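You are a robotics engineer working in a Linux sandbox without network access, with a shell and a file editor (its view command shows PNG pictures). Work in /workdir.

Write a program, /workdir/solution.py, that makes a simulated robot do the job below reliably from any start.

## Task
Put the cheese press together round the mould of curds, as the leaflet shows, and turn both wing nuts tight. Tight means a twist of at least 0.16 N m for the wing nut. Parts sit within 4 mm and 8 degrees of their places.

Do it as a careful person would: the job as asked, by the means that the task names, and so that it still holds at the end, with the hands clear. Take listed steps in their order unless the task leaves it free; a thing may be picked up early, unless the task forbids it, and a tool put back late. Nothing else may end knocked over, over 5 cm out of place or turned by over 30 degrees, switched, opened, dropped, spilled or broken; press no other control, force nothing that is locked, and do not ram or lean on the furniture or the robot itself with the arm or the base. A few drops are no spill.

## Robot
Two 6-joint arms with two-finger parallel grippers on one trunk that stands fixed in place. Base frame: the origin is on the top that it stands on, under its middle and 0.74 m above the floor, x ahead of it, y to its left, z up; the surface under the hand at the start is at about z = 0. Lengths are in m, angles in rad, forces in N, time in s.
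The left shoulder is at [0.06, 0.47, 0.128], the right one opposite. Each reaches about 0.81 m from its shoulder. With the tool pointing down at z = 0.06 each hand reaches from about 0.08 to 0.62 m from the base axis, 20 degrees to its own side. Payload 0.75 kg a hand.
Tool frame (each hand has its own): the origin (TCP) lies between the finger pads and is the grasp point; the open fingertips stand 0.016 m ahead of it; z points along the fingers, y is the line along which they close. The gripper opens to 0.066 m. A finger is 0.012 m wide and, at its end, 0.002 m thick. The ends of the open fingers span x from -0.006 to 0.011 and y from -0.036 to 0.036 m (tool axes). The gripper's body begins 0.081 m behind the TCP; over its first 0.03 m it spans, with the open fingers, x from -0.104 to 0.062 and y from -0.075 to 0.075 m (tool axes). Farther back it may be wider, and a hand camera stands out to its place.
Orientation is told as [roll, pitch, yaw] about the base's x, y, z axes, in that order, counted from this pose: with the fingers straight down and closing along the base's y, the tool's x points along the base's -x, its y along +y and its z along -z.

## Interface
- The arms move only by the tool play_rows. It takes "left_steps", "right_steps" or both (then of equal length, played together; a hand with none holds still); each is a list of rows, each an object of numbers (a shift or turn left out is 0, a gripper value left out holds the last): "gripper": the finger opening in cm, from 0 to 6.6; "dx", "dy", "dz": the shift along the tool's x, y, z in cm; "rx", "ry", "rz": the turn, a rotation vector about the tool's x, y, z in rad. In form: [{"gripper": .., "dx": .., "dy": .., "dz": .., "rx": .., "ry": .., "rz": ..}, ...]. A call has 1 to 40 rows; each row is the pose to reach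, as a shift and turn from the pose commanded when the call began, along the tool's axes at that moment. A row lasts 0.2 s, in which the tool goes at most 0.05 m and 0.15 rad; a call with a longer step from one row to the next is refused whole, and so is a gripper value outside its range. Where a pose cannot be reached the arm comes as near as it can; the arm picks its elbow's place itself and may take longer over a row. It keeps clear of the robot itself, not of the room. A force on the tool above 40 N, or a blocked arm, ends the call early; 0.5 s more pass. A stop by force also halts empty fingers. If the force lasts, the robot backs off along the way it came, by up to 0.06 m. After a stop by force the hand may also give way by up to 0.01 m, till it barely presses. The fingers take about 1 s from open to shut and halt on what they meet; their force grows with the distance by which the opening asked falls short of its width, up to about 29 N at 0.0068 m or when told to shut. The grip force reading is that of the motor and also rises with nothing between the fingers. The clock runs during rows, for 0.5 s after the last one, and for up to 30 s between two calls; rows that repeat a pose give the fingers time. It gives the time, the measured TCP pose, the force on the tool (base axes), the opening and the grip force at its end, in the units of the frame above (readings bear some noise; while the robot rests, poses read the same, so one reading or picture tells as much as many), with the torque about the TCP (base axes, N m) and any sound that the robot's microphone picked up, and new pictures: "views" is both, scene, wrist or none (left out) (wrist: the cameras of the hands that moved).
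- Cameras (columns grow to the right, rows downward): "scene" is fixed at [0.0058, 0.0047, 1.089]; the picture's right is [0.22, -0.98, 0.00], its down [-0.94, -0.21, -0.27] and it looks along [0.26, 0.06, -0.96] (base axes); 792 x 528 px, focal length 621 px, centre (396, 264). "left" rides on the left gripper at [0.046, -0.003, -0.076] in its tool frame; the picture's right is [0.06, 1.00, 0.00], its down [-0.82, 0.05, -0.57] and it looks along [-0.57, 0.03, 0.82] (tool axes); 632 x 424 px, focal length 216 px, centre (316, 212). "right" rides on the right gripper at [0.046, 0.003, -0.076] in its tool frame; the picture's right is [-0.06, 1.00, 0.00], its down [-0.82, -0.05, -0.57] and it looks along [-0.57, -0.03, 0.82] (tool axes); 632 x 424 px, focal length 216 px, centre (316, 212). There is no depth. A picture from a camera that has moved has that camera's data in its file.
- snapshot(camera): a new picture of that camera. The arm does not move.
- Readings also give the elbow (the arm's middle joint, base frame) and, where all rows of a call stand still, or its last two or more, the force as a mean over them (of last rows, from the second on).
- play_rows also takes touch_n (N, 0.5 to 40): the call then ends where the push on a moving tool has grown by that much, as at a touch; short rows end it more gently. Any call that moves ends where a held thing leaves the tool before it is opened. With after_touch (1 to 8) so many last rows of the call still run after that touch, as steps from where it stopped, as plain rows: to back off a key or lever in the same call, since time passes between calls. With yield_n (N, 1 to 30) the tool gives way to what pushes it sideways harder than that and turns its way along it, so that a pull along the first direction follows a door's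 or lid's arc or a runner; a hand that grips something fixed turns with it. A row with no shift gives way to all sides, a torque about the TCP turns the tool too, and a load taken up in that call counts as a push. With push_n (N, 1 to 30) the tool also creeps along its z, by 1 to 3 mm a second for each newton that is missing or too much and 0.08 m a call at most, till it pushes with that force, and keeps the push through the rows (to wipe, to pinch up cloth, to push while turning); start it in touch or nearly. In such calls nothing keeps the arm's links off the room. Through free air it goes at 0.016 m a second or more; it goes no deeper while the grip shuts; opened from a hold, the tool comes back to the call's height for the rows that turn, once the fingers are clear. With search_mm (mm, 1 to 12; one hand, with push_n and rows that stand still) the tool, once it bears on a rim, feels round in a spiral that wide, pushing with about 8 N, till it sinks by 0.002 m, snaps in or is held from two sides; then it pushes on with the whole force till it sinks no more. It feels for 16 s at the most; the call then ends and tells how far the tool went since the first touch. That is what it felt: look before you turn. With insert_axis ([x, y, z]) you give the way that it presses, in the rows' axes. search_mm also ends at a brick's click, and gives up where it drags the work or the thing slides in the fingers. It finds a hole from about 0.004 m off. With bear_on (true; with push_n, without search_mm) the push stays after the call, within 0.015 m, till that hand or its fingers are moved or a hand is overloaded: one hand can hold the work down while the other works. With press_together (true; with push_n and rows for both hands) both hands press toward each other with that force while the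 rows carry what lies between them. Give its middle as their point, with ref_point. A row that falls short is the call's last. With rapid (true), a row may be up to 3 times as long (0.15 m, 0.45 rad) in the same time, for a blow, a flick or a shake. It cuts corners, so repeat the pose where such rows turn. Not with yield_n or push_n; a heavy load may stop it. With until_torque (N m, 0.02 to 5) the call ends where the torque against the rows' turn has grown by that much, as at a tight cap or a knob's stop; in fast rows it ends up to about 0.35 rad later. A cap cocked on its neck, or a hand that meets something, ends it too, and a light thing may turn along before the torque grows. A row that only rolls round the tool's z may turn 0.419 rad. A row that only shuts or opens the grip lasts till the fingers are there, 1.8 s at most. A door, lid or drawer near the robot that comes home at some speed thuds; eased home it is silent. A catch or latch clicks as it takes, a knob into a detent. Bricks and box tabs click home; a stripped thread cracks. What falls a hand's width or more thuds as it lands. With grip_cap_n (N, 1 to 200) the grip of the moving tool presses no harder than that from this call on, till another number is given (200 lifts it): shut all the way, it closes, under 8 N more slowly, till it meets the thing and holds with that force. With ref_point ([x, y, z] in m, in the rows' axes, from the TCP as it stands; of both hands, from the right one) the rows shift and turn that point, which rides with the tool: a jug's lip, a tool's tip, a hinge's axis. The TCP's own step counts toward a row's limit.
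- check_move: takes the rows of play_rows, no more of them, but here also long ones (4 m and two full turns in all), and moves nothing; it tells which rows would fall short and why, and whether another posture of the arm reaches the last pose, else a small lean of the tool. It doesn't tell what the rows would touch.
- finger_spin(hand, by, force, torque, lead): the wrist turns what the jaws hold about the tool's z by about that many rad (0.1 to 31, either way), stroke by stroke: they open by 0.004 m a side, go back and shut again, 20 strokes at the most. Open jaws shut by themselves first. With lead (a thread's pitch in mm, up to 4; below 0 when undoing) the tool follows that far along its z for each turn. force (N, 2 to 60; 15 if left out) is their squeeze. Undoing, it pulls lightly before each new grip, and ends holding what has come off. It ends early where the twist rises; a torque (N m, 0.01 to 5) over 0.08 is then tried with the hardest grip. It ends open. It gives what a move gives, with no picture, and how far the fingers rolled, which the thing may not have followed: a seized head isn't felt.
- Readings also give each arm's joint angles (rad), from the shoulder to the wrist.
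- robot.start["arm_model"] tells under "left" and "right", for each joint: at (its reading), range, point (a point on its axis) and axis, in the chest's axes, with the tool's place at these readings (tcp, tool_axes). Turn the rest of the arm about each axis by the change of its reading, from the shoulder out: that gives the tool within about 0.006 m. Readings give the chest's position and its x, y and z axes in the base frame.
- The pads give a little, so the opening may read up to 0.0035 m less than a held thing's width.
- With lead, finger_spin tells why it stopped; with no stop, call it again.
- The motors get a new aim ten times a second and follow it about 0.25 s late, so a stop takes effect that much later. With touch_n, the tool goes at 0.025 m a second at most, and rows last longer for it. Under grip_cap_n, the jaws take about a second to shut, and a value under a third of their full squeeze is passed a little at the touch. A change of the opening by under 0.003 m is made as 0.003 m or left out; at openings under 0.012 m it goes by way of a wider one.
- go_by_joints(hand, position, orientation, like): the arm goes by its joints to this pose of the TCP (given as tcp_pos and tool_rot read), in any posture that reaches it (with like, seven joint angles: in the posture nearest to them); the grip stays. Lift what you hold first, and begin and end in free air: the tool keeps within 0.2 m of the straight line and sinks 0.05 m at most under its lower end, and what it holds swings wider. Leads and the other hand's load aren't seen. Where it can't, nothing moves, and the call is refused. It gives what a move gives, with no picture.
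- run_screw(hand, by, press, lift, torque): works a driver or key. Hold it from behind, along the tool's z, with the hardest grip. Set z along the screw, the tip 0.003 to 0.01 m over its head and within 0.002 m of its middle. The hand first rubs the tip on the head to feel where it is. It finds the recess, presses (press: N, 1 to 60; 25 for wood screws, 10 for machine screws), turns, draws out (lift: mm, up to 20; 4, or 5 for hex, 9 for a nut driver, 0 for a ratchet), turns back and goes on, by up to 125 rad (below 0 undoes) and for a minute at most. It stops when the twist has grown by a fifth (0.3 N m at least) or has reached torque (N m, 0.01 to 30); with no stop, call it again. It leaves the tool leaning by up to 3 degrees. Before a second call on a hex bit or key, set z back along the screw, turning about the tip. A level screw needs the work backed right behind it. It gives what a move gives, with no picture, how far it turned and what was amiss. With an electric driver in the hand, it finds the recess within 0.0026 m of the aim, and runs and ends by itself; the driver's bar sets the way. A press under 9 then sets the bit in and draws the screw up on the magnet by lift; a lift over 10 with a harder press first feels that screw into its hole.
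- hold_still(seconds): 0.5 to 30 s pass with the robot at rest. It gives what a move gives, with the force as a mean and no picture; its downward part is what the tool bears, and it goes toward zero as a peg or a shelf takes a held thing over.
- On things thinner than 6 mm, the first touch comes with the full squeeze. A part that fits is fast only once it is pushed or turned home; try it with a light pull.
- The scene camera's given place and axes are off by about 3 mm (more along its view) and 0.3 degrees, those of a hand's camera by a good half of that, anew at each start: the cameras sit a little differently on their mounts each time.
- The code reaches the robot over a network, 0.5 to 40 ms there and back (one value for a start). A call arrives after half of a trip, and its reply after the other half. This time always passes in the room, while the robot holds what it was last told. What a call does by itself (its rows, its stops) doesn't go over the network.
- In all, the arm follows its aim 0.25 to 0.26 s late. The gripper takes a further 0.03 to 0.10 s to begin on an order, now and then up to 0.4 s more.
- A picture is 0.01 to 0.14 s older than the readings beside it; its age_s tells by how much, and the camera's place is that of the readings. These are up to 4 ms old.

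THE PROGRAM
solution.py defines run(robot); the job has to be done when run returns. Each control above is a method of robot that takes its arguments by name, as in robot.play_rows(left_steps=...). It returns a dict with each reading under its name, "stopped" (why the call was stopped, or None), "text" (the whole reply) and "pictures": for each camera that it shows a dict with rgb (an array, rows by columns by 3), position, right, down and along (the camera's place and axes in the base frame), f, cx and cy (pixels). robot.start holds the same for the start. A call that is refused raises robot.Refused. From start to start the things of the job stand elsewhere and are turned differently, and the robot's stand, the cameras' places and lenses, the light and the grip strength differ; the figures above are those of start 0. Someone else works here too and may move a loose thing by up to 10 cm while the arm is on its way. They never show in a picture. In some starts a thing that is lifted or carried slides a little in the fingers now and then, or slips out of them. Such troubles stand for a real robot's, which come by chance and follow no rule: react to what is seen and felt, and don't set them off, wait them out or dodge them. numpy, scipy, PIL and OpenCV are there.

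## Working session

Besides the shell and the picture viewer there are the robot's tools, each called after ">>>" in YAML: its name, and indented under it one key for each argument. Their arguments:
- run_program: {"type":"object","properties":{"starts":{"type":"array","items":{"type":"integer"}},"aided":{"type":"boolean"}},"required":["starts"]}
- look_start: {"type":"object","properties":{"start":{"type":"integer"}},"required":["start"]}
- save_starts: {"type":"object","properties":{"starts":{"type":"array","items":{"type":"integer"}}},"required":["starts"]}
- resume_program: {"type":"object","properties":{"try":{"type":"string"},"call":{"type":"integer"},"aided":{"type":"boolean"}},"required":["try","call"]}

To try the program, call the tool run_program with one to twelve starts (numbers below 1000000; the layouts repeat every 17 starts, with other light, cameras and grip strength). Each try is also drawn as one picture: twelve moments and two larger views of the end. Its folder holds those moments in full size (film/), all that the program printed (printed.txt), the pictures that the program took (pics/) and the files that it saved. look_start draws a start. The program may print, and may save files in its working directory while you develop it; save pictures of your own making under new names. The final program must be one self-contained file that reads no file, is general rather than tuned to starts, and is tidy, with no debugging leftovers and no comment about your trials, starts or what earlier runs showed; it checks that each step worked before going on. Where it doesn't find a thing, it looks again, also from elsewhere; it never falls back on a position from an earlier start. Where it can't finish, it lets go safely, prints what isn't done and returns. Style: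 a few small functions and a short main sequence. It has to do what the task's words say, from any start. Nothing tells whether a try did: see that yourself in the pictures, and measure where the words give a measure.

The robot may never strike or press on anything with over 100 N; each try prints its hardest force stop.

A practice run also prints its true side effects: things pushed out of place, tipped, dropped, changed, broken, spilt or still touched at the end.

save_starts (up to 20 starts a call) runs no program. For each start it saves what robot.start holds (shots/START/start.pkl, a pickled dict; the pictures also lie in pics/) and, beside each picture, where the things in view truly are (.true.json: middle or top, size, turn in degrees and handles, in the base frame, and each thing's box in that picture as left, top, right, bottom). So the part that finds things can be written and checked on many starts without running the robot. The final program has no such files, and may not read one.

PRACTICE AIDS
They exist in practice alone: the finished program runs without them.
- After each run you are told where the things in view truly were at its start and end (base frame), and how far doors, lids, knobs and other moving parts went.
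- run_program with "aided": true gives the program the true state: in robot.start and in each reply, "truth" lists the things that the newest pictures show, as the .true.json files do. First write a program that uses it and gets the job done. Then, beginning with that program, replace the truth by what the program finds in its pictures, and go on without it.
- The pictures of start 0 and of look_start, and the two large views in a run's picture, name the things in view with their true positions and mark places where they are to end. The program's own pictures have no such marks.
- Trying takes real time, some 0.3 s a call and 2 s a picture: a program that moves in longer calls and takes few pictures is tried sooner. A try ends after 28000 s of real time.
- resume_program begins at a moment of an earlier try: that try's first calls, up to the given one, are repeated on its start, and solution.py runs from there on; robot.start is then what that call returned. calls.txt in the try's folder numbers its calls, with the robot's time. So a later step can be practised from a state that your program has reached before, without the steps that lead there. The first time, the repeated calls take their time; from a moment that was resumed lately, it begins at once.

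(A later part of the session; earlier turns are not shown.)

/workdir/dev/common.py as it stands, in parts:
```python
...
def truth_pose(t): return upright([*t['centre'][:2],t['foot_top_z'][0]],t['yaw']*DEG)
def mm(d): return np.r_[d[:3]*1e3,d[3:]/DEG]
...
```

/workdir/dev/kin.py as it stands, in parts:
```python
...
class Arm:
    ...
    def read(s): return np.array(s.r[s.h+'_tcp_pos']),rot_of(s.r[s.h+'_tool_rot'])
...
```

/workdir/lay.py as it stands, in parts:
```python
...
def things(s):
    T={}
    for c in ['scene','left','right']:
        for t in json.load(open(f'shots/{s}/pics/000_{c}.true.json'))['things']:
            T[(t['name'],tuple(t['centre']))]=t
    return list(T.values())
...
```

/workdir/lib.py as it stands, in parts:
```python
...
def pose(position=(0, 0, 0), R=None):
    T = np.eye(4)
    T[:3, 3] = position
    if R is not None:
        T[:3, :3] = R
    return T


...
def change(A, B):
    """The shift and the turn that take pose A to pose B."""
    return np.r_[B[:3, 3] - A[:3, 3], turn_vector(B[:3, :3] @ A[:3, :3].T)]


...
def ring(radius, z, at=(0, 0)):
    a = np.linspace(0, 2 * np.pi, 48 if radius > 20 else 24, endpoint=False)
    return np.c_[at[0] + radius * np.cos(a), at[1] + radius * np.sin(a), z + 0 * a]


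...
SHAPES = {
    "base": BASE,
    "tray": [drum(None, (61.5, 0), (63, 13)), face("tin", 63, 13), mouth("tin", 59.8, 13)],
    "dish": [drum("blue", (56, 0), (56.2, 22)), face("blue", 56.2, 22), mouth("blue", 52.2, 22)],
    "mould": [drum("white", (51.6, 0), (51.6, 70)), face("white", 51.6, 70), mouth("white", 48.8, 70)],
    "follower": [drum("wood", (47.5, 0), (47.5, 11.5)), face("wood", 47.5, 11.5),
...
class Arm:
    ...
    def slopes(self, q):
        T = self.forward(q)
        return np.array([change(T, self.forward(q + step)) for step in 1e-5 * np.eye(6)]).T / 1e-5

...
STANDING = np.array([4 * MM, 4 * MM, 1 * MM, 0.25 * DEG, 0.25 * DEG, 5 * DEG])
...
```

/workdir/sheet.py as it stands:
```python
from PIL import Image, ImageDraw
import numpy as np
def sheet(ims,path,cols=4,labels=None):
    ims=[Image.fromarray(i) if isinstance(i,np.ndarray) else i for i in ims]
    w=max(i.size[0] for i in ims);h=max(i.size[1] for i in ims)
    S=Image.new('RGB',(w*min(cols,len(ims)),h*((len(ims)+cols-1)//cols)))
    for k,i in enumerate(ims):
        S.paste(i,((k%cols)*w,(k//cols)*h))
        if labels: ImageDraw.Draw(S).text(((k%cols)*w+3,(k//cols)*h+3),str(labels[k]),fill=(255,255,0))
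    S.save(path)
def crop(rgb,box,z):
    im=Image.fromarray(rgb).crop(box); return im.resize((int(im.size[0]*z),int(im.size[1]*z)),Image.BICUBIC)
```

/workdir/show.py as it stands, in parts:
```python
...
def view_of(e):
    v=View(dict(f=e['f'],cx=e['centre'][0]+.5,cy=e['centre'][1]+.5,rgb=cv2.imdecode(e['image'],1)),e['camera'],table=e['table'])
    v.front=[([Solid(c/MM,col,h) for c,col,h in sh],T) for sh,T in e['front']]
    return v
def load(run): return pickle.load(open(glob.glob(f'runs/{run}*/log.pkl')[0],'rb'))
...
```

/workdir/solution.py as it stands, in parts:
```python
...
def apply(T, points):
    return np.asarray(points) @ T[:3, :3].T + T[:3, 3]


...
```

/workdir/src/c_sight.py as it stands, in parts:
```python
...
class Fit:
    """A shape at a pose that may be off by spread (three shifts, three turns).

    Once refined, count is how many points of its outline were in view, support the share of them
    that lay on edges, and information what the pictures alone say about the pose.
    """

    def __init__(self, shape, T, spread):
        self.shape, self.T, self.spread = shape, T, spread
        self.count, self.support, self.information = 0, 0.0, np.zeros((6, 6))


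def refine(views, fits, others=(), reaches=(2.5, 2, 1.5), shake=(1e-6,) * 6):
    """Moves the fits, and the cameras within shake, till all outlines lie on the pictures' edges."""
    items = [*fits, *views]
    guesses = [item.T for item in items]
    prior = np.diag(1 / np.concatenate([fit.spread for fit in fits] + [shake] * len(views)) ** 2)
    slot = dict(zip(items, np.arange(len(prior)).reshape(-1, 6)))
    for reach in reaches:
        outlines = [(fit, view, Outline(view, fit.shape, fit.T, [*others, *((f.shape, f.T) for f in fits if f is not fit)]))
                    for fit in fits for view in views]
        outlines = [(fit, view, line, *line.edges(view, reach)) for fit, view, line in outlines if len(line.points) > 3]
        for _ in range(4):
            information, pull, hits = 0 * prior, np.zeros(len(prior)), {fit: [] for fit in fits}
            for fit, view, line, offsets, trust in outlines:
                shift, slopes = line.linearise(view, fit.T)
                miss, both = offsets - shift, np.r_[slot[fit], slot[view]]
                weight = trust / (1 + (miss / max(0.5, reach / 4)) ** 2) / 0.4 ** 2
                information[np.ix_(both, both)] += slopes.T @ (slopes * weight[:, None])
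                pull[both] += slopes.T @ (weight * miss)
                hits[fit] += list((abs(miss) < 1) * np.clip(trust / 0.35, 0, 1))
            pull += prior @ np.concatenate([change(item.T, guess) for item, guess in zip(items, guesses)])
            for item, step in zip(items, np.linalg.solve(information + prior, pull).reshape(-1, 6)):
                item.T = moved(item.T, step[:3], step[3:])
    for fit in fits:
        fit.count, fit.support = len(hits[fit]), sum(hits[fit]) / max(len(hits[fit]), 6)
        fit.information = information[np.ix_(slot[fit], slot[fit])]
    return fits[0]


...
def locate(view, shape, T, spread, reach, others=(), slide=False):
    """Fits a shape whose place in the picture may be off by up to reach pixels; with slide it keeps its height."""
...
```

```bash
cd /workdir && cat dev/common.py dev/e7.py build.sh mk.sh show.py; cat an33.py t1.py
```

```text
import pickle, time
np.set_printoptions(precision=2,suppress=True,linewidth=200)
NAMES={'cheese press base':'base','drip tray':'tray','draining dish':'dish','curd mould':'mould','wooden follower':'follower','pusher block':'block','pressure bar':'bar','pressure gauge':'gauge','press spring':'spring','brass collar':'collar','wing nut':'nut'}
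def truths(r): return [(NAMES[t['name']],t) for t in r.get('truth',[]) if t['name'] in NAMES]
def truth_pose(t): return upright([*t['centre'][:2],t['foot_top_z'][0]],t['yaw']*DEG)
def mm(d): return np.r_[d[:3]*1e3,d[3:]/DEG]
LOG=[]; VERB=1; LAST={}
def say(*a,level=1):
    if level<=VERB: print(*a)
    else: LAST.setdefault('more',[]).append(' '.join(map(str,a)))
    LAST.setdefault('all',[]).append(' '.join(map(str,a)))
def keep(view): return dict(image=cv2.imencode('.png',view.image.astype(np.uint8))[1],camera=view.T,f=view.f,centre=view.centre,table=view.table,front=[([(q.corners,q.colour,q.flat) for q in sh],T) for sh,T in view.front])
def note(tag,arm,view,part,fit):
    say('[%d] %s %s: moved'%(len(LOG),tag,part.kind),mm(change(part.T,fit.T)),'sup %.2f n %d'%(fit.support,fit.count))
    LOG.append(dict(tag=tag,views=[keep(view)],fits=[(part.kind,part.T.copy(),fit.T)],others=[(p.kind,p.T.copy()) for p in LAST['room'].parts if p is not part]))
def note_all(room,views,parts,fits):
    say('[%d] %d views'%(len(LOG),len(views)),' '.join('%s %.2f/%d'%(p.kind[:3],f.support,f.count) for p,f in zip(parts,fits)),'moved',mm(change(parts[-1].T,fits[-1].T)))
    LOG.append(dict(tag='measure',truth=sum((truths(r) for r in room.robot.shots[::-1][:2]),[]),views=[keep(v) for v in views],fits=[(p.kind,p.T.copy(),f.T) for p,f in zip(parts,fits)],others=[(p.kind,p.T.copy()) for p in room.parts if p not in parts]))
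def dump():
    pickle.dump(LOG,open('log.pkl','wb')); open('all.txt','w').write('\n'.join(LAST.get('all',[])))
class Counter:
    def __init__(s,robot): s.r=robot; s.n=0; s.start=robot.start; s.Refused=robot.Refused; s.last=None; s.shots=[]
    def __getattr__(s,k):
        if k.startswith('__'): raise AttributeError(k)
        f=getattr(s.r,k)
        def call(**kw):
            s.n+=1; s.last=f(**kw)
            if k=='snapshot': s.shots=s.shots[-1:]+[s.last]
            return s.last
        return call
def checkpoint(room,tag):
    rb=room.robot; room.robot=None
    for a in room.arms: a.robot=None
    pickle.dump(dict(lens={a.side:dict(a.lens,rgb=np.zeros((424,632,1),np.uint8)) for a in room.arms},arms=[{k:v for k,v in vars(a).items() if k not in('held','other','lens')} for a in room.arms],held=[room.parts.index(a.held) if a.held else None for a in room.arms],parts=[(p.kind,p.T,p.seat) for p in room.parts],fixed=[([(s.corners,s.colour,s.flat) for s in sh],T) for sh,T in room.fixed]),open('state_%d.pkl'%rb.n,'wb'))
    room.robot=rb
    for a in room.arms: a.robot=rb
    say('== checkpoint',tag,'call',rb.n)
def restore(robot,data):
    LENS=data.get('lens') or {k:dict(f=216.,cx=316,cy=212,rgb=np.zeros((424,632,1),np.uint8)) for k in('left','right')}
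    room=Room.__new__(Room); room.robot=robot; room.random=np.random.default_rng(0)
    room.parts=[Part(k,T) for k,T,s in data['parts']]
    for p,(k,T,s) in zip(room.parts,data['parts']): p.seat=s
    room.base=room.parts[0]; room.fixed=[([Solid(c/MM,col,h) for c,col,h in sh],T) for sh,T in data['fixed']]; room.arms=[]
    for d,h in zip(data['arms'],data['held']):
        a=Arm.__new__(Arm); a.free_lag=0; vars(a).update(d); a.robot=robot; a.held=None if h is None else room.parts[h]; room.arms.append(a); a.lens=LENS[a.side]
    room.arms[1].other,room.arms[0].other=room.arms
    LAST['room']=room; return room
def aided_room(robot):
    room=LAST['room']=Room(robot)
    for a in room.arms:
        a.reset(a.posed(PARKED)); a.find_mount([robot.start['pictures'][a.side],a.picture()])
    sc=robot.snapshot(camera='scene')
    for n,t in truths(sc):
        T=truth_pose(t)
        if n=='nut': T=T@pose([0,0,.008],turn(X*np.pi/2))@pose([0,0,-.011])
        room.parts.append(Part(n,T))
        if n=='gauge': room.fixed.append((HOLDER,T))
    room.base=room.parts[0]; room.base.seat=np.eye(4); add_leaflet(room,sc)
    return room
def true_rel(room,part):
    tr=sum((truths(r) for r in room.robot.shots[::-1][:2]),[])
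    B=[t for n,t in tr if n=='base']; C=[t for n,t in tr if n==part.kind]
    if not B or not C: return None
    t=min(C,key=lambda t:norm(np.array(t['centre'])-part.T[:3,3])); B=truth_pose(B[0]); B[2,3]=0
    if abs(wrap(bearing(B[:,0])-bearing(room.base.T[:,0])))>1.5: B=B@upright([0,0,0],np.pi)
    return np.r_[apply(inv(B),t['centre'])[:2]*1e3,np.array(t['foot_top_z'])*1e3,wrap(t['yaw']*DEG-bearing(B[:,0]),np.pi)/DEG]
def report(room,arm,part=None):
    part=part or arm.held; room.things()
    R=inv(room.base.T)@part.T; say('   believed',np.r_[R[:3,3]*1e3,R[:2,2]/DEG,wrap(bearing(R[:,0]),np.pi)/DEG].round(1),'true',np.round(true_rel(room,part),1) if true_rel(room,part) is not None else None)
def add_leaflet(room,r):
    for t in r['truth']:
        if t['name']=='leaflet': room.fixed.append((LEAFLET,upright([*t['centre'][:2],0],t['yaw']*DEG+np.pi/2)@pose([-.096,0,0])))
STEPS=[('tray','base',30,38),('dish','base',33,43),('mould','dish',38,55),('follower','mould',86,108),('block','follower',98,116),('bar','base',132,199.2),('gauge','bar',140,152),('spring','base',152,199.2),('spring','base',152,199.2),('collar','base',182,199.2),('collar','base',182,199.2)]
def run(robot):
    robot=Counter(robot)
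    try:
        if 'STATE' in globals(): robot.n=CALL0; room=restore(robot,STATE); len(room.fixed)<5 and add_leaflet(room,robot.snapshot(camera='scene'))
        else: room=aided_room(robot); calibrate(room); checkpoint(room,'calibrated')
        for n,(kind,guide,z,entry) in enumerate(STEPS):
            if n<len(room.fitted())-1: continue
            x=0 if kind not in('spring','collar') else ROD_X*(1 if n%2 else -1)
            guide=[p for p in room.parts if p.kind==guide][0]
            seat=pose([x,0,z*MM]); t=time.process_time()
            for attempt in range(2):
                P=sorted([(*p,part) for part in room.parts if part.kind==kind and part.seat is None for p in plans(room,part,room.base.T@seat,(entry-z)*MM+.03)],key=lambda p:p[0])
                cost,arm,grip,start,end,part=P[0]
                say('##',kind,arm.side,'cost %.2f'%cost,'pick',np.degrees(arm.stance(start)[3:]).round(),'put',np.degrees(arm.stance(end)[3:]).round(),'cpu %.1f'%(time.process_time()-t))
                room.park(arm.other)
                try:
                    pick(room,arm,part,grip,start); insert(room,arm,end,guide,X*x,z*MM,entry*MM); checkpoint(room,kind); break
                except Setback as e:
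                    say('SETBACK',e)
                    if 'left the tool' not in str(e) and 'fingers' not in str(e) and 'where it was' not in str(e): return
                    arm.held=None; arm.set_gap(.05); arm.reset(moved(arm.hand,Z*.03))
                    T=[truth_pose(t) for k,t in truths(robot.snapshot(camera='scene'))+truths(robot.snapshot(camera=arm.side)) if k==kind]
                    part.T=min(T,key=lambda T:norm(T[:3,3]-part.T[:3,3])); say('now at',part.T[:3,3])
    finally: dump()
#!/bin/bash
# usage: build.sh [dev files...]
cat src/*.py > lib.py
cat lib.py "$@" > solution.py
#!/bin/bash
# usage: mk.sh run_dir call devfile...   (embeds the saved state for resume_program)
python - "$1" "$2" > dev/_state.py <<'P'
import sys,base64,zlib
print("import base64,zlib\nSTATE=pickle.loads(zlib.decompress(base64.b64decode(%r)))\nCALL0=%s"%(base64.b64encode(zlib.compress(open('runs/%s/state_%s.pkl'%tuple(sys.argv[1:]),'rb').read())),sys.argv[2]))
P
shift 2; ./build.sh dev/common.py dev/_state.py "$@"
from dbg import *
import sys
def view_of(e):
    v=View(dict(f=e['f'],cx=e['centre'][0]+.5,cy=e['centre'][1]+.5,rgb=cv2.imdecode(e['image'],1)),e['camera'],table=e['table'])
    v.front=[([Solid(c/MM,col,h) for c,col,h in sh],T) for sh,T in e['front']]
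    return v
def load(run): return pickle.load(open(glob.glob(f'runs/{run}*/log.pkl')[0],'rb'))
def draw(v,things,others,z=1,box=None):
    box=box or (0,0,*v.size); im=np.array(crop(v.image.astype(np.uint8),box,z))
    for i,(s,T) in enumerate(things):
        col=(255,0,255) if i==len(things)-1 else [(255,255,0),(0,255,255),(255,128,0)][i%3]
        for u in Outline(v,s,T,others+things[:i]+things[i+1:]).pixels:
            x,y=np.round((u+.5-box[:2])*z-.5).astype(int); cv2.circle(im,(int(x),int(y)),1 if z>1.5 else 0,col,-1)
    return im
def grid(ims,cols,name='v/s.png'):
    h=max(i.shape[0] for i in ims); w=max(i.shape[1] for i in ims)
    ims=[cv2.copyMakeBorder(i,0,h-i.shape[0],0,w-i.shape[1],cv2.BORDER_CONSTANT) for i in ims]
    while len(ims)%cols: ims.append(0*ims[0])
    cv2.imwrite(name,np.vstack([np.hstack(ims[i:i+cols]) for i in range(0,len(ims),cols)])[...,::-1])
if __name__=='__main__':
    # show.py run cols 12 13z80 ...   (zN: crop of N px half-size round the last fit)
    L=load(sys.argv[1]); ims=[]
    for a in sys.argv[3:]:
        i,_,half=a.partition('z'); i,_,only=i.partition('.'); e=L[int(i)]
        for j,ve in enumerate(e['views']):
            if only and str(j) not in only: continue
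            v=view_of(ve); things=[(SHAPES[k],T) for k,G,T in e['fits']]; oth=[(SHAPES[k],T) for k,T in e['others']]
            if half:
                h=int(half); c=v.project(apply(things[-1][1],np.vstack([s.corners for s in things[-1][0]]).mean(0)))[0].clip(h,v.size-h).astype(int)
                im=draw(v,things,oth,210/h,(c[0]-h,c[1]-h,c[0]+h,c[1]+h))
            else: im=draw(v,things,oth)
            cv2.putText(im,'%s.%d %s'%(i,j,e['fits'][-1][0]),(4,16),0,.55,(255,255,0),2); ims.append(im)
    grid(ims,int(sys.argv[2]))
from solution import *
from lay import things
import sys,json
from multiprocessing import Pool
def centre(kind,T): return apply(T,[0,0,.011]) if kind=='nut' else T[:3,3]
def job(s):
    st=pickle.load(open(f'shots/{s}/start.pkl','rb')); v=View(st['pictures']['scene']); tr=[t for t in things(s)+things(s%17) if t['name'] in NAMES]; out=[]
    for kind in LOOKS:
        t0=time.time(); F=sightings(v,kind,[]); C=[np.array(t['centre'][:2]) for t in tr if NAMES[t['name']]==kind]
        for f in F:
            d=min([norm(centre(kind,f[-1])[:2]-c) for c in C]+[1]); out.append((s,kind,d,*f[:4],time.time()-t0,f[4]))
    return out
if __name__=='__main__':
    R=sum(Pool(2).map(job,range(0,34,2)),[]); pickle.dump(R,open('an33.pkl','wb'))
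    for kind in LOOKS:
        A=np.array([(r[0],)+r[2:8] for r in R if r[1]==kind]); sc=A[:,2]*A[:,3]*A[:,4]; ok=A[:,1]<.014
        best={}
        for a,x in zip(A[ok],sc[ok]): best[a[0],round(a[1],1)]=max(best.get((a[0],round(a[1],1)),(0,)),(x,*a[2:5]))
        B=np.array(sorted(best.values())); bad=np.argsort(-sc*~ok)[:3]
        print(kind,'%.1fs'%A[:,6].mean(),'true',B[:,0],'med',np.median(B[:,1:],0),'\n    false',[(int(A[i,0]),round(A[i,1],3).item(),A[i,2:5].round(2).tolist()) for i in bad])
from solution import *
from lay import things
import sys
class Fake:
    def __init__(s,start): s.start=start
for s in map(int,sys.argv[1:]):
    room=Room(Fake(pickle.load(open(f'shots/{s}/start.pkl','rb'))))
    for t in things(s):
        if t['name'] in NAMES: room.parts.append(Part(NAMES[t['name']],truth_pose(t)))
    room.base=room.parts[0]; room.base.seat=np.eye(4); out=[]; t0=time.time()
    for n,(kind,z,entry) in enumerate(STEPS):
        x=0 if kind not in('spring','collar') else ROD_X*(1 if n%2 else -1); seat=pose([x,0,z*MM])
        P=sorted([(*p,part) for part in room.parts if part.kind==kind and part.seat is None for p in plans(room,part,room.base.T@seat,(entry-z)*MM+.03)],key=lambda p:p[0])
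        if P:
            cost,arm,grip,start,end,part=P[0]; r0=room.route(arm,arm.posed(PARKED),moved(start,Z*HOVER),grip.opening); arm.held,arm.grasp=part,inv(start)@part.T
            r=room.route(arm,moved(start,Z*HOVER),moved(end,Z*((entry-z)*MM+.03)),grip.width); arm.held=None
            out.append('%s:%s%.0f/%.1f%s'%(kind[:3],arm.side[0],arm.stance(end)[5]/DEG,cost,'' if r and r0 else ' NOROUTE'))
        else: out.append(kind[:3]+':NONE'); part=[p for p in room.parts if p.kind==kind and p.seat is None]; part=part[0] if part else None
        if part: part.seat=seat; room.move_base(room.base.T)
    print(s,' '.join(out),'%.0fs'%(time.time()-t0))
```

View /workdir/start0/pics/000_scene.png

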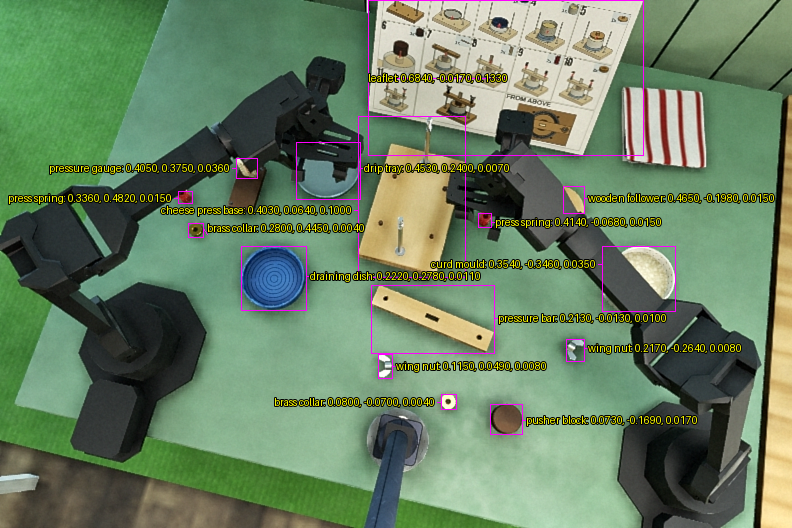

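```bash
cd /workdir && cat lay.py | head -20; cat > an35.py <<'E'
from solution import *
from lay import things
S=np.array([[.06,.47],[.06,-.47]])
for s in range(17):
    tr=things(s); B=[t for t in tr if t['name']=='cheese press base'][0]; T=truth_pose(B)
    rods=apply(T,[[.088,0,0],[-.088,0,0]])[:,:2]
    d=norm(rods[:,None]-S,axis=2)
    nuts=[(np.round(t['centre'][:2],2).tolist(),round(t['yaw'])) for t in tr if t['name']=='wing nut']
    print(s,np.round(T[:2,3],2),round(B['yaw']),'rods',d.round(2).tolist(),'best',d.min(1).round(2),nuts)
E
./build.sh dev/common.py; python an35.py; ls runs; tail -n 30 runs/016*/printed.txt | cut -c1-170
```

```text
import json, numpy as np
def things(s):
    T={}
    for c in ['scene','left','right']:
        for t in json.load(open(f'shots/{s}/pics/000_{c}.true.json'))['things']:
            T[(t['name'],tuple(t['centre']))]=t
    return list(T.values())
if __name__=='__main__':
  for s in range(17):
    T=things(s)
    b=[t for t in T if 'base' in t['name']][0]
    c=np.array(b['centre'][:2]); a=np.radians(b['yaw']); u=np.array([np.cos(a),np.sin(a)])
    L=np.array([.06,.47]);R=np.array([.06,-.47])
    f=lambda p:'L%.3f R%.3f'%(np.linalg.norm(p-L),np.linalg.norm(p-R))
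    worst=max((min(np.linalg.norm(np.array(t['centre'][:2])-S) for S in (L,R)),t['name']) for t in T if t['name'] not in('leaflet','cheese press base','dairy towel','garden cabbage'))
    near=min((min(np.linalg.norm(np.array(t['centre'][:2])-S) for S in (L,R)),t['name']) for t in T)
    print(s,c,b['yaw'],'centre',f(c),'| rod',f(c+.09*u),'| rod',f(c-.09*u), 'far part %.3f %s'%worst, 'near %.3f %s'%near)
  for z in (0,.03,.06,.1,.15,.18,.2,.22,.25): print(z,[round(np.sqrt(.605**2-(z+.2*np.cos(t)-.128)**2)+.2*np.sin(t),3) for t in np.radians([0,10,20,30,45,60,90])])
0 [0.4  0.06] -2 rods [[0.59, 0.68], [0.48, 0.59]] best [0.59 0.48] [([0.12, 0.05], -165), ([0.22, -0.26], -19)]
1 [ 0.49 -0.08] 79 rods [[0.64, 0.65], [0.76, 0.51]] best [0.64 0.51] [([0.3, 0.21], -168), ([0.36, -0.39], 64)]
2 [ 0.31 -0.08] -89 rods [[0.69, 0.39], [0.53, 0.54]] best [0.39 0.53] [([0.48, 0.0], -138), ([0.24, -0.44], -110)]
3 [0.31 0.04] -179 rods [[0.46, 0.53], [0.55, 0.61]] best [0.46 0.55] [([0.31, 0.4], -176), ([0.44, -0.28], -44)]
4 [0.38 0.03] -89 rods [[0.61, 0.52], [0.47, 0.67]] best [0.52 0.47] [([0.19, 0.36], 162), ([0.1, -0.06], -57)]
5 [0.27 0.02] -90 rods [[0.58, 0.45], [0.42, 0.61]] best [0.45 0.42] [([0.38, 0.18], -155), ([0.21, -0.33], 28)]
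6 [ 0.4  -0.04] -3 rods [[0.67, 0.61], [0.57, 0.5]] best [0.61 0.5 ] [([0.01, 0.13], 139), ([0.26, 0.02], 104)]
7 [ 0.35 -0.06] -92 rods [[0.68, 0.43], [0.53, 0.58]] best [0.43 0.53] [([0.54, 0.26], -31), ([0.3, -0.39], 125)]
8 [ 0.33 -0.06] 171 rods [[0.54, 0.46], [0.64, 0.53]] best [0.46 0.53] [([0.17, 0.11], 139), ([0.19, -0.42], 12)]
9 [ 0.44 -0.06] 12 rods [[0.69, 0.63], [0.62, 0.49]] best [0.63 0.49] [([0.45, 0.29], -122), ([0.18, -0.34], 17)]
10 [0.39 0.05] -4 rods [[0.6, 0.66], [0.48, 0.58]] best [0.6  0.48] [([0.09, 0.25], -106), ([0.09, -0.22], -100)]
11 [ 0.42 -0.03] 40 rods [[0.62, 0.66], [0.63, 0.49]] best [0.62 0.49] [([0.16, -0.03], 148), ([0.12, -0.3], 43)]
12 [0.42 0.08] 175 rods [[0.47, 0.61], [0.6, 0.7]] best [0.47 0.6 ] [([0.15, -0.27], -59)]
13 [0.23 0.04] -92 rods [[0.55, 0.45], [0.39, 0.62]] best [0.45 0.39] [([0.12, 0.32], -165), ([0.25, -0.33], 48)]
14 [0.2  0.04] -97 rods [[0.53, 0.44], [0.38, 0.62]] best [0.44 0.38] [([0.1, 0.22], 95), ([0.2, -0.37], -16)]
15 [0.38 0.02] -95 rods [[0.63, 0.5], [0.49, 0.66]] best [0.5  0.49] [([0.5, 0.18], 160), ([0.08, -0.07], 63)]
16 [ 0.32 -0.  ] -91 rods [[0.62, 0.46], [0.47, 0.62]] best [0.46 0.47] [([0.26, 0.32], 130), ([0.11, -0.11], 115)]
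002_start0
003_start0
004_start0
005_start3
005_start4
005_start5
006_start13
007_start13
008_start13
009_start13
010_start14
011_start14
012_start14
013_start14
014_start14
015_start14
016_start14
[25] 2 views bas 0.76/648 tra 0.65/316 dis 0.50/184 mou 0.55/509 fol 0.87/79 blo 0.71/287 moved [-2.41  1.36 -1.97  5.59 -0.94  2.3 ]
   believed [  5.5  -5.8 109.7   5.5  -0.1 -89.3] true [  5.3  -2.4 108.  149.  -88. ]
[26] 2 views bas 0.84/694 tra 0.75/249 dis 0.54/131 mou 0.53/710 fol 0.26/45 blo 0.37/277 moved [ 1.52  2.51 -7.36 -0.69 -1.15 -0.41]
   believed [  2.8  -4.6 102.4   4.9  -1.4 -89.4] true [  3.3  -2.6  98.  132.  -80. ]
== checkpoint block call 413
## bar left cost 4.59 pick [-22.   0.   0.] put [154.  -0.   0.] cpu 0.2
[27] pick bar: moved [-8.65 -2.67  0.93  0.23 -0.12  0.79] sup 0.60 n 155
at grasp [ 1.74 -0.2   0.84 -0.23 -0.21 -0.02]
gap 0.0353 0.036000000000000004
lifted, gap 0.0353 force [ 0.2 -0.1 -5.7]
[28] 2 views bas 0.92/483 tra 0.80/136 dis 0.65/76 mou 0.70/221 fol 0.00/0 blo 0.66/61 bar 0.43/389 moved [-1.37 -3.54  1.41 -3.84  1.1   0.85]
   believed [  1.6  -3.5 235.3  -3.6   0.1   0.9] true [-60.3  -1.4 224.  259.    1. ]
[29] 3 views bas 0.90/712 tra 0.79/147 dis 0.51/121 mou 0.86/328 fol 0.00/0 blo 0.72/84 bar 0.46/607 moved [ 3.89 -0.95  1.03 -0.29 -0.44  0.91]
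   believed [  0.6   4.  206.2  -0.1  -0.2   0.5] true [-60.8   2.6 205.  225.    0. ]
settled [ 1.16 -0.15 -0.23]
entered [ -0.43   0.85 195.46]
[30] 2 views bas 0.80/312 tra 0.55/25 dis 0.56/46 mou 0.49/343 fol 0.00/0 blo 0.29/56 bar 0.41/267 moved [-1.06  2.66 -9.93  1.49 -1.21 -2.13]
   believed [ -1.1  -0.9 152.2   0.8  -1.3  -2.4] true [-54.5   0.4 127.  257.   -1. ]
[31] 2 views bas 0.80/365 tra 0.57/22 dis 0.54/54 mou 0.55/359 fol 0.00/0 blo 0.47/27 bar 0.60/466 moved [ 3.91 13.22 -1.74 12.11 -0.07 -0.56]
   believed [-14.7   1.5 150.5  12.7  -0.   -3.2] true [-13.1   0.4 100.  231.   -1. ]
== checkpoint bar call 485
Traceback (most recent call last):
  File "solution.py", line 1205, in run
    cost,arm,grip,start,end,part=P[0]
                                 ~^^^
IndexError: list index out of range
```

```bash
cd /workdir && python - <<'E'
import re
p='src/c_sight.py'; s=open(p).read()
s=s.replace('''    Once refined, count is how many points of its outline were in view, support the share of them
    that lay on edges, and information what the pictures alone say about the pose.
''','''    Once refined, count is how many points of its outline were in view, support the share of them
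    that lay on edges, grip that share among the points that fix it in its weakest level direction,
    and information what the pictures alone say about the pose.
''')
s=s.replace("self.count, self.support, self.information = 0, 0.0, np.zeros((6, 6))","self.count, self.support, self.weakest, self.information = 0, 0.0, 0.0, np.zeros((6, 6))")
s=s.replace("hits[fit] += list((abs(miss) < 1) * np.clip(trust / 0.35, 0, 1))","hits[fit].append(np.c_[(abs(miss) < 1) * np.clip(trust / 0.35, 0, 1), slopes[:, :2]])")
s=s.replace('''        fit.count, fit.support = len(hits[fit]), sum(hits[fit]) / max(len(hits[fit]), 6)
''','''        hit, level = np.split(np.vstack(hits[fit] or [np.zeros((0, 3))]), [1], axis=1)
        level = abs(level / (norm(level, axis=1, keepdims=True) + 1e-9) @ ring(1, 0)[:12, :2].T) ** 4
        fit.count, fit.support = len(hit), hit.sum() / max(len(hit), 6)
        fit.weakest = ((hit * level).sum(0) / np.maximum(level.sum(0), 1)).min()
''')
open(p,'w').write(s)
p='dev/common.py'; s=open(p).read()
s=s.replace("'sup %.2f n %d'%(fit.support,fit.count))","'sup %.2f/%.2f n %d'%(fit.support,fit.weakest,fit.count))")
open(p,'w').write(s)
E
./build.sh dev/common.py; cat > an36.py <<'E'
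from show import *
for run in ('013','014','015','016'):
    try: L=load(run)
    except Exception as e: continue
    for i,e in enumerate(L):
        if e['tag']!='pick' or 'views' not in e: continue
        v=view_of(e['views'][0]); k,G,T=e['fits'][0]; oth=[(SHAPES[k2],T2) for k2,T2 in e['others']]
        f=locate(v,SHAPES[k],G,STANDING,20,oth); print(run,i,k,'%.2f %.2f %d'%(f.support,f.weakest,f.count),mm(change(G,f.T)).round(1))
E
head -5 dbg.py; python an36.py
```

```text
from lib import *
from sheet import *
import pickle, glob
np.set_printoptions(precision=2,suppress=True,linewidth=200)
def overlay(view,items,z=3,box=None,pad=12,others=()):Traceback (most recent call last):
  File "/workdir/an36.py", line 8, in <module>
    f=locate(v,SHAPES[k],G,STANDING,20,oth); print(run,i,k,'%.2f %.2f %d'%(f.support,f.weakest,f.count),mm(change(G,f.T)).round(1))
                                                                                                        ^^
NameError: name 'mm' is not defined. Did you mean: 'MM'?
```

```bash
cd /workdir && echo 'def mm(d): return np.r_[d[:3]*1e3,d[3:]/DEG]' >> dbg.py && python an36.py
```

```text
014 0 tray 0.91 0.84 320 [ 0.7  2.8  1.  -0.1  0.   0.3]
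014 5 dish 0.92 0.86 380 [-0.1  1.4  1.1 -0.2 -0.4  0.9]
014 10 mould 0.73 0.71 394 [ 2.8 -0.8  1.8  0.1 -0.2  0.8]
014 15 follower 0.90 0.83 374 [ 5.8  1.5  1.8 -0.1 -0.5  0.3]
014 20 block 0.06 0.06 193 [ 3.1  1.6  0.8 -0.  -0.   2.3]
015 0 tray 0.91 0.84 323 [ 0.7  2.4  0.9 -0.1  0.1  0.6]
015 5 dish 0.94 0.86 373 [0.4 1.4 0.8 0.2 0.9 0.6]
016 0 tray 0.91 0.84 323 [ 0.7  2.4  0.9 -0.1  0.1  0.6]
016 5 dish 0.90 0.89 383 [-0.1  1.4  1.   0.  -0.5  0.3]
016 10 mould 0.69 0.67 399 [ 3.2 -0.6  1.9  0.1 -0.3 -0.2]
016 15 follower 0.92 0.89 375 [ 5.8  1.6  1.6 -0.  -0.5  1.1]
016 20 block 0.94 0.91 194 [ 4.4  1.6 -1.   0.4 -0.5 -3. ]
016 27 bar 0.60 0.18 155 [-8.6 -2.7  0.9  0.2 -0.1  0.8]
```

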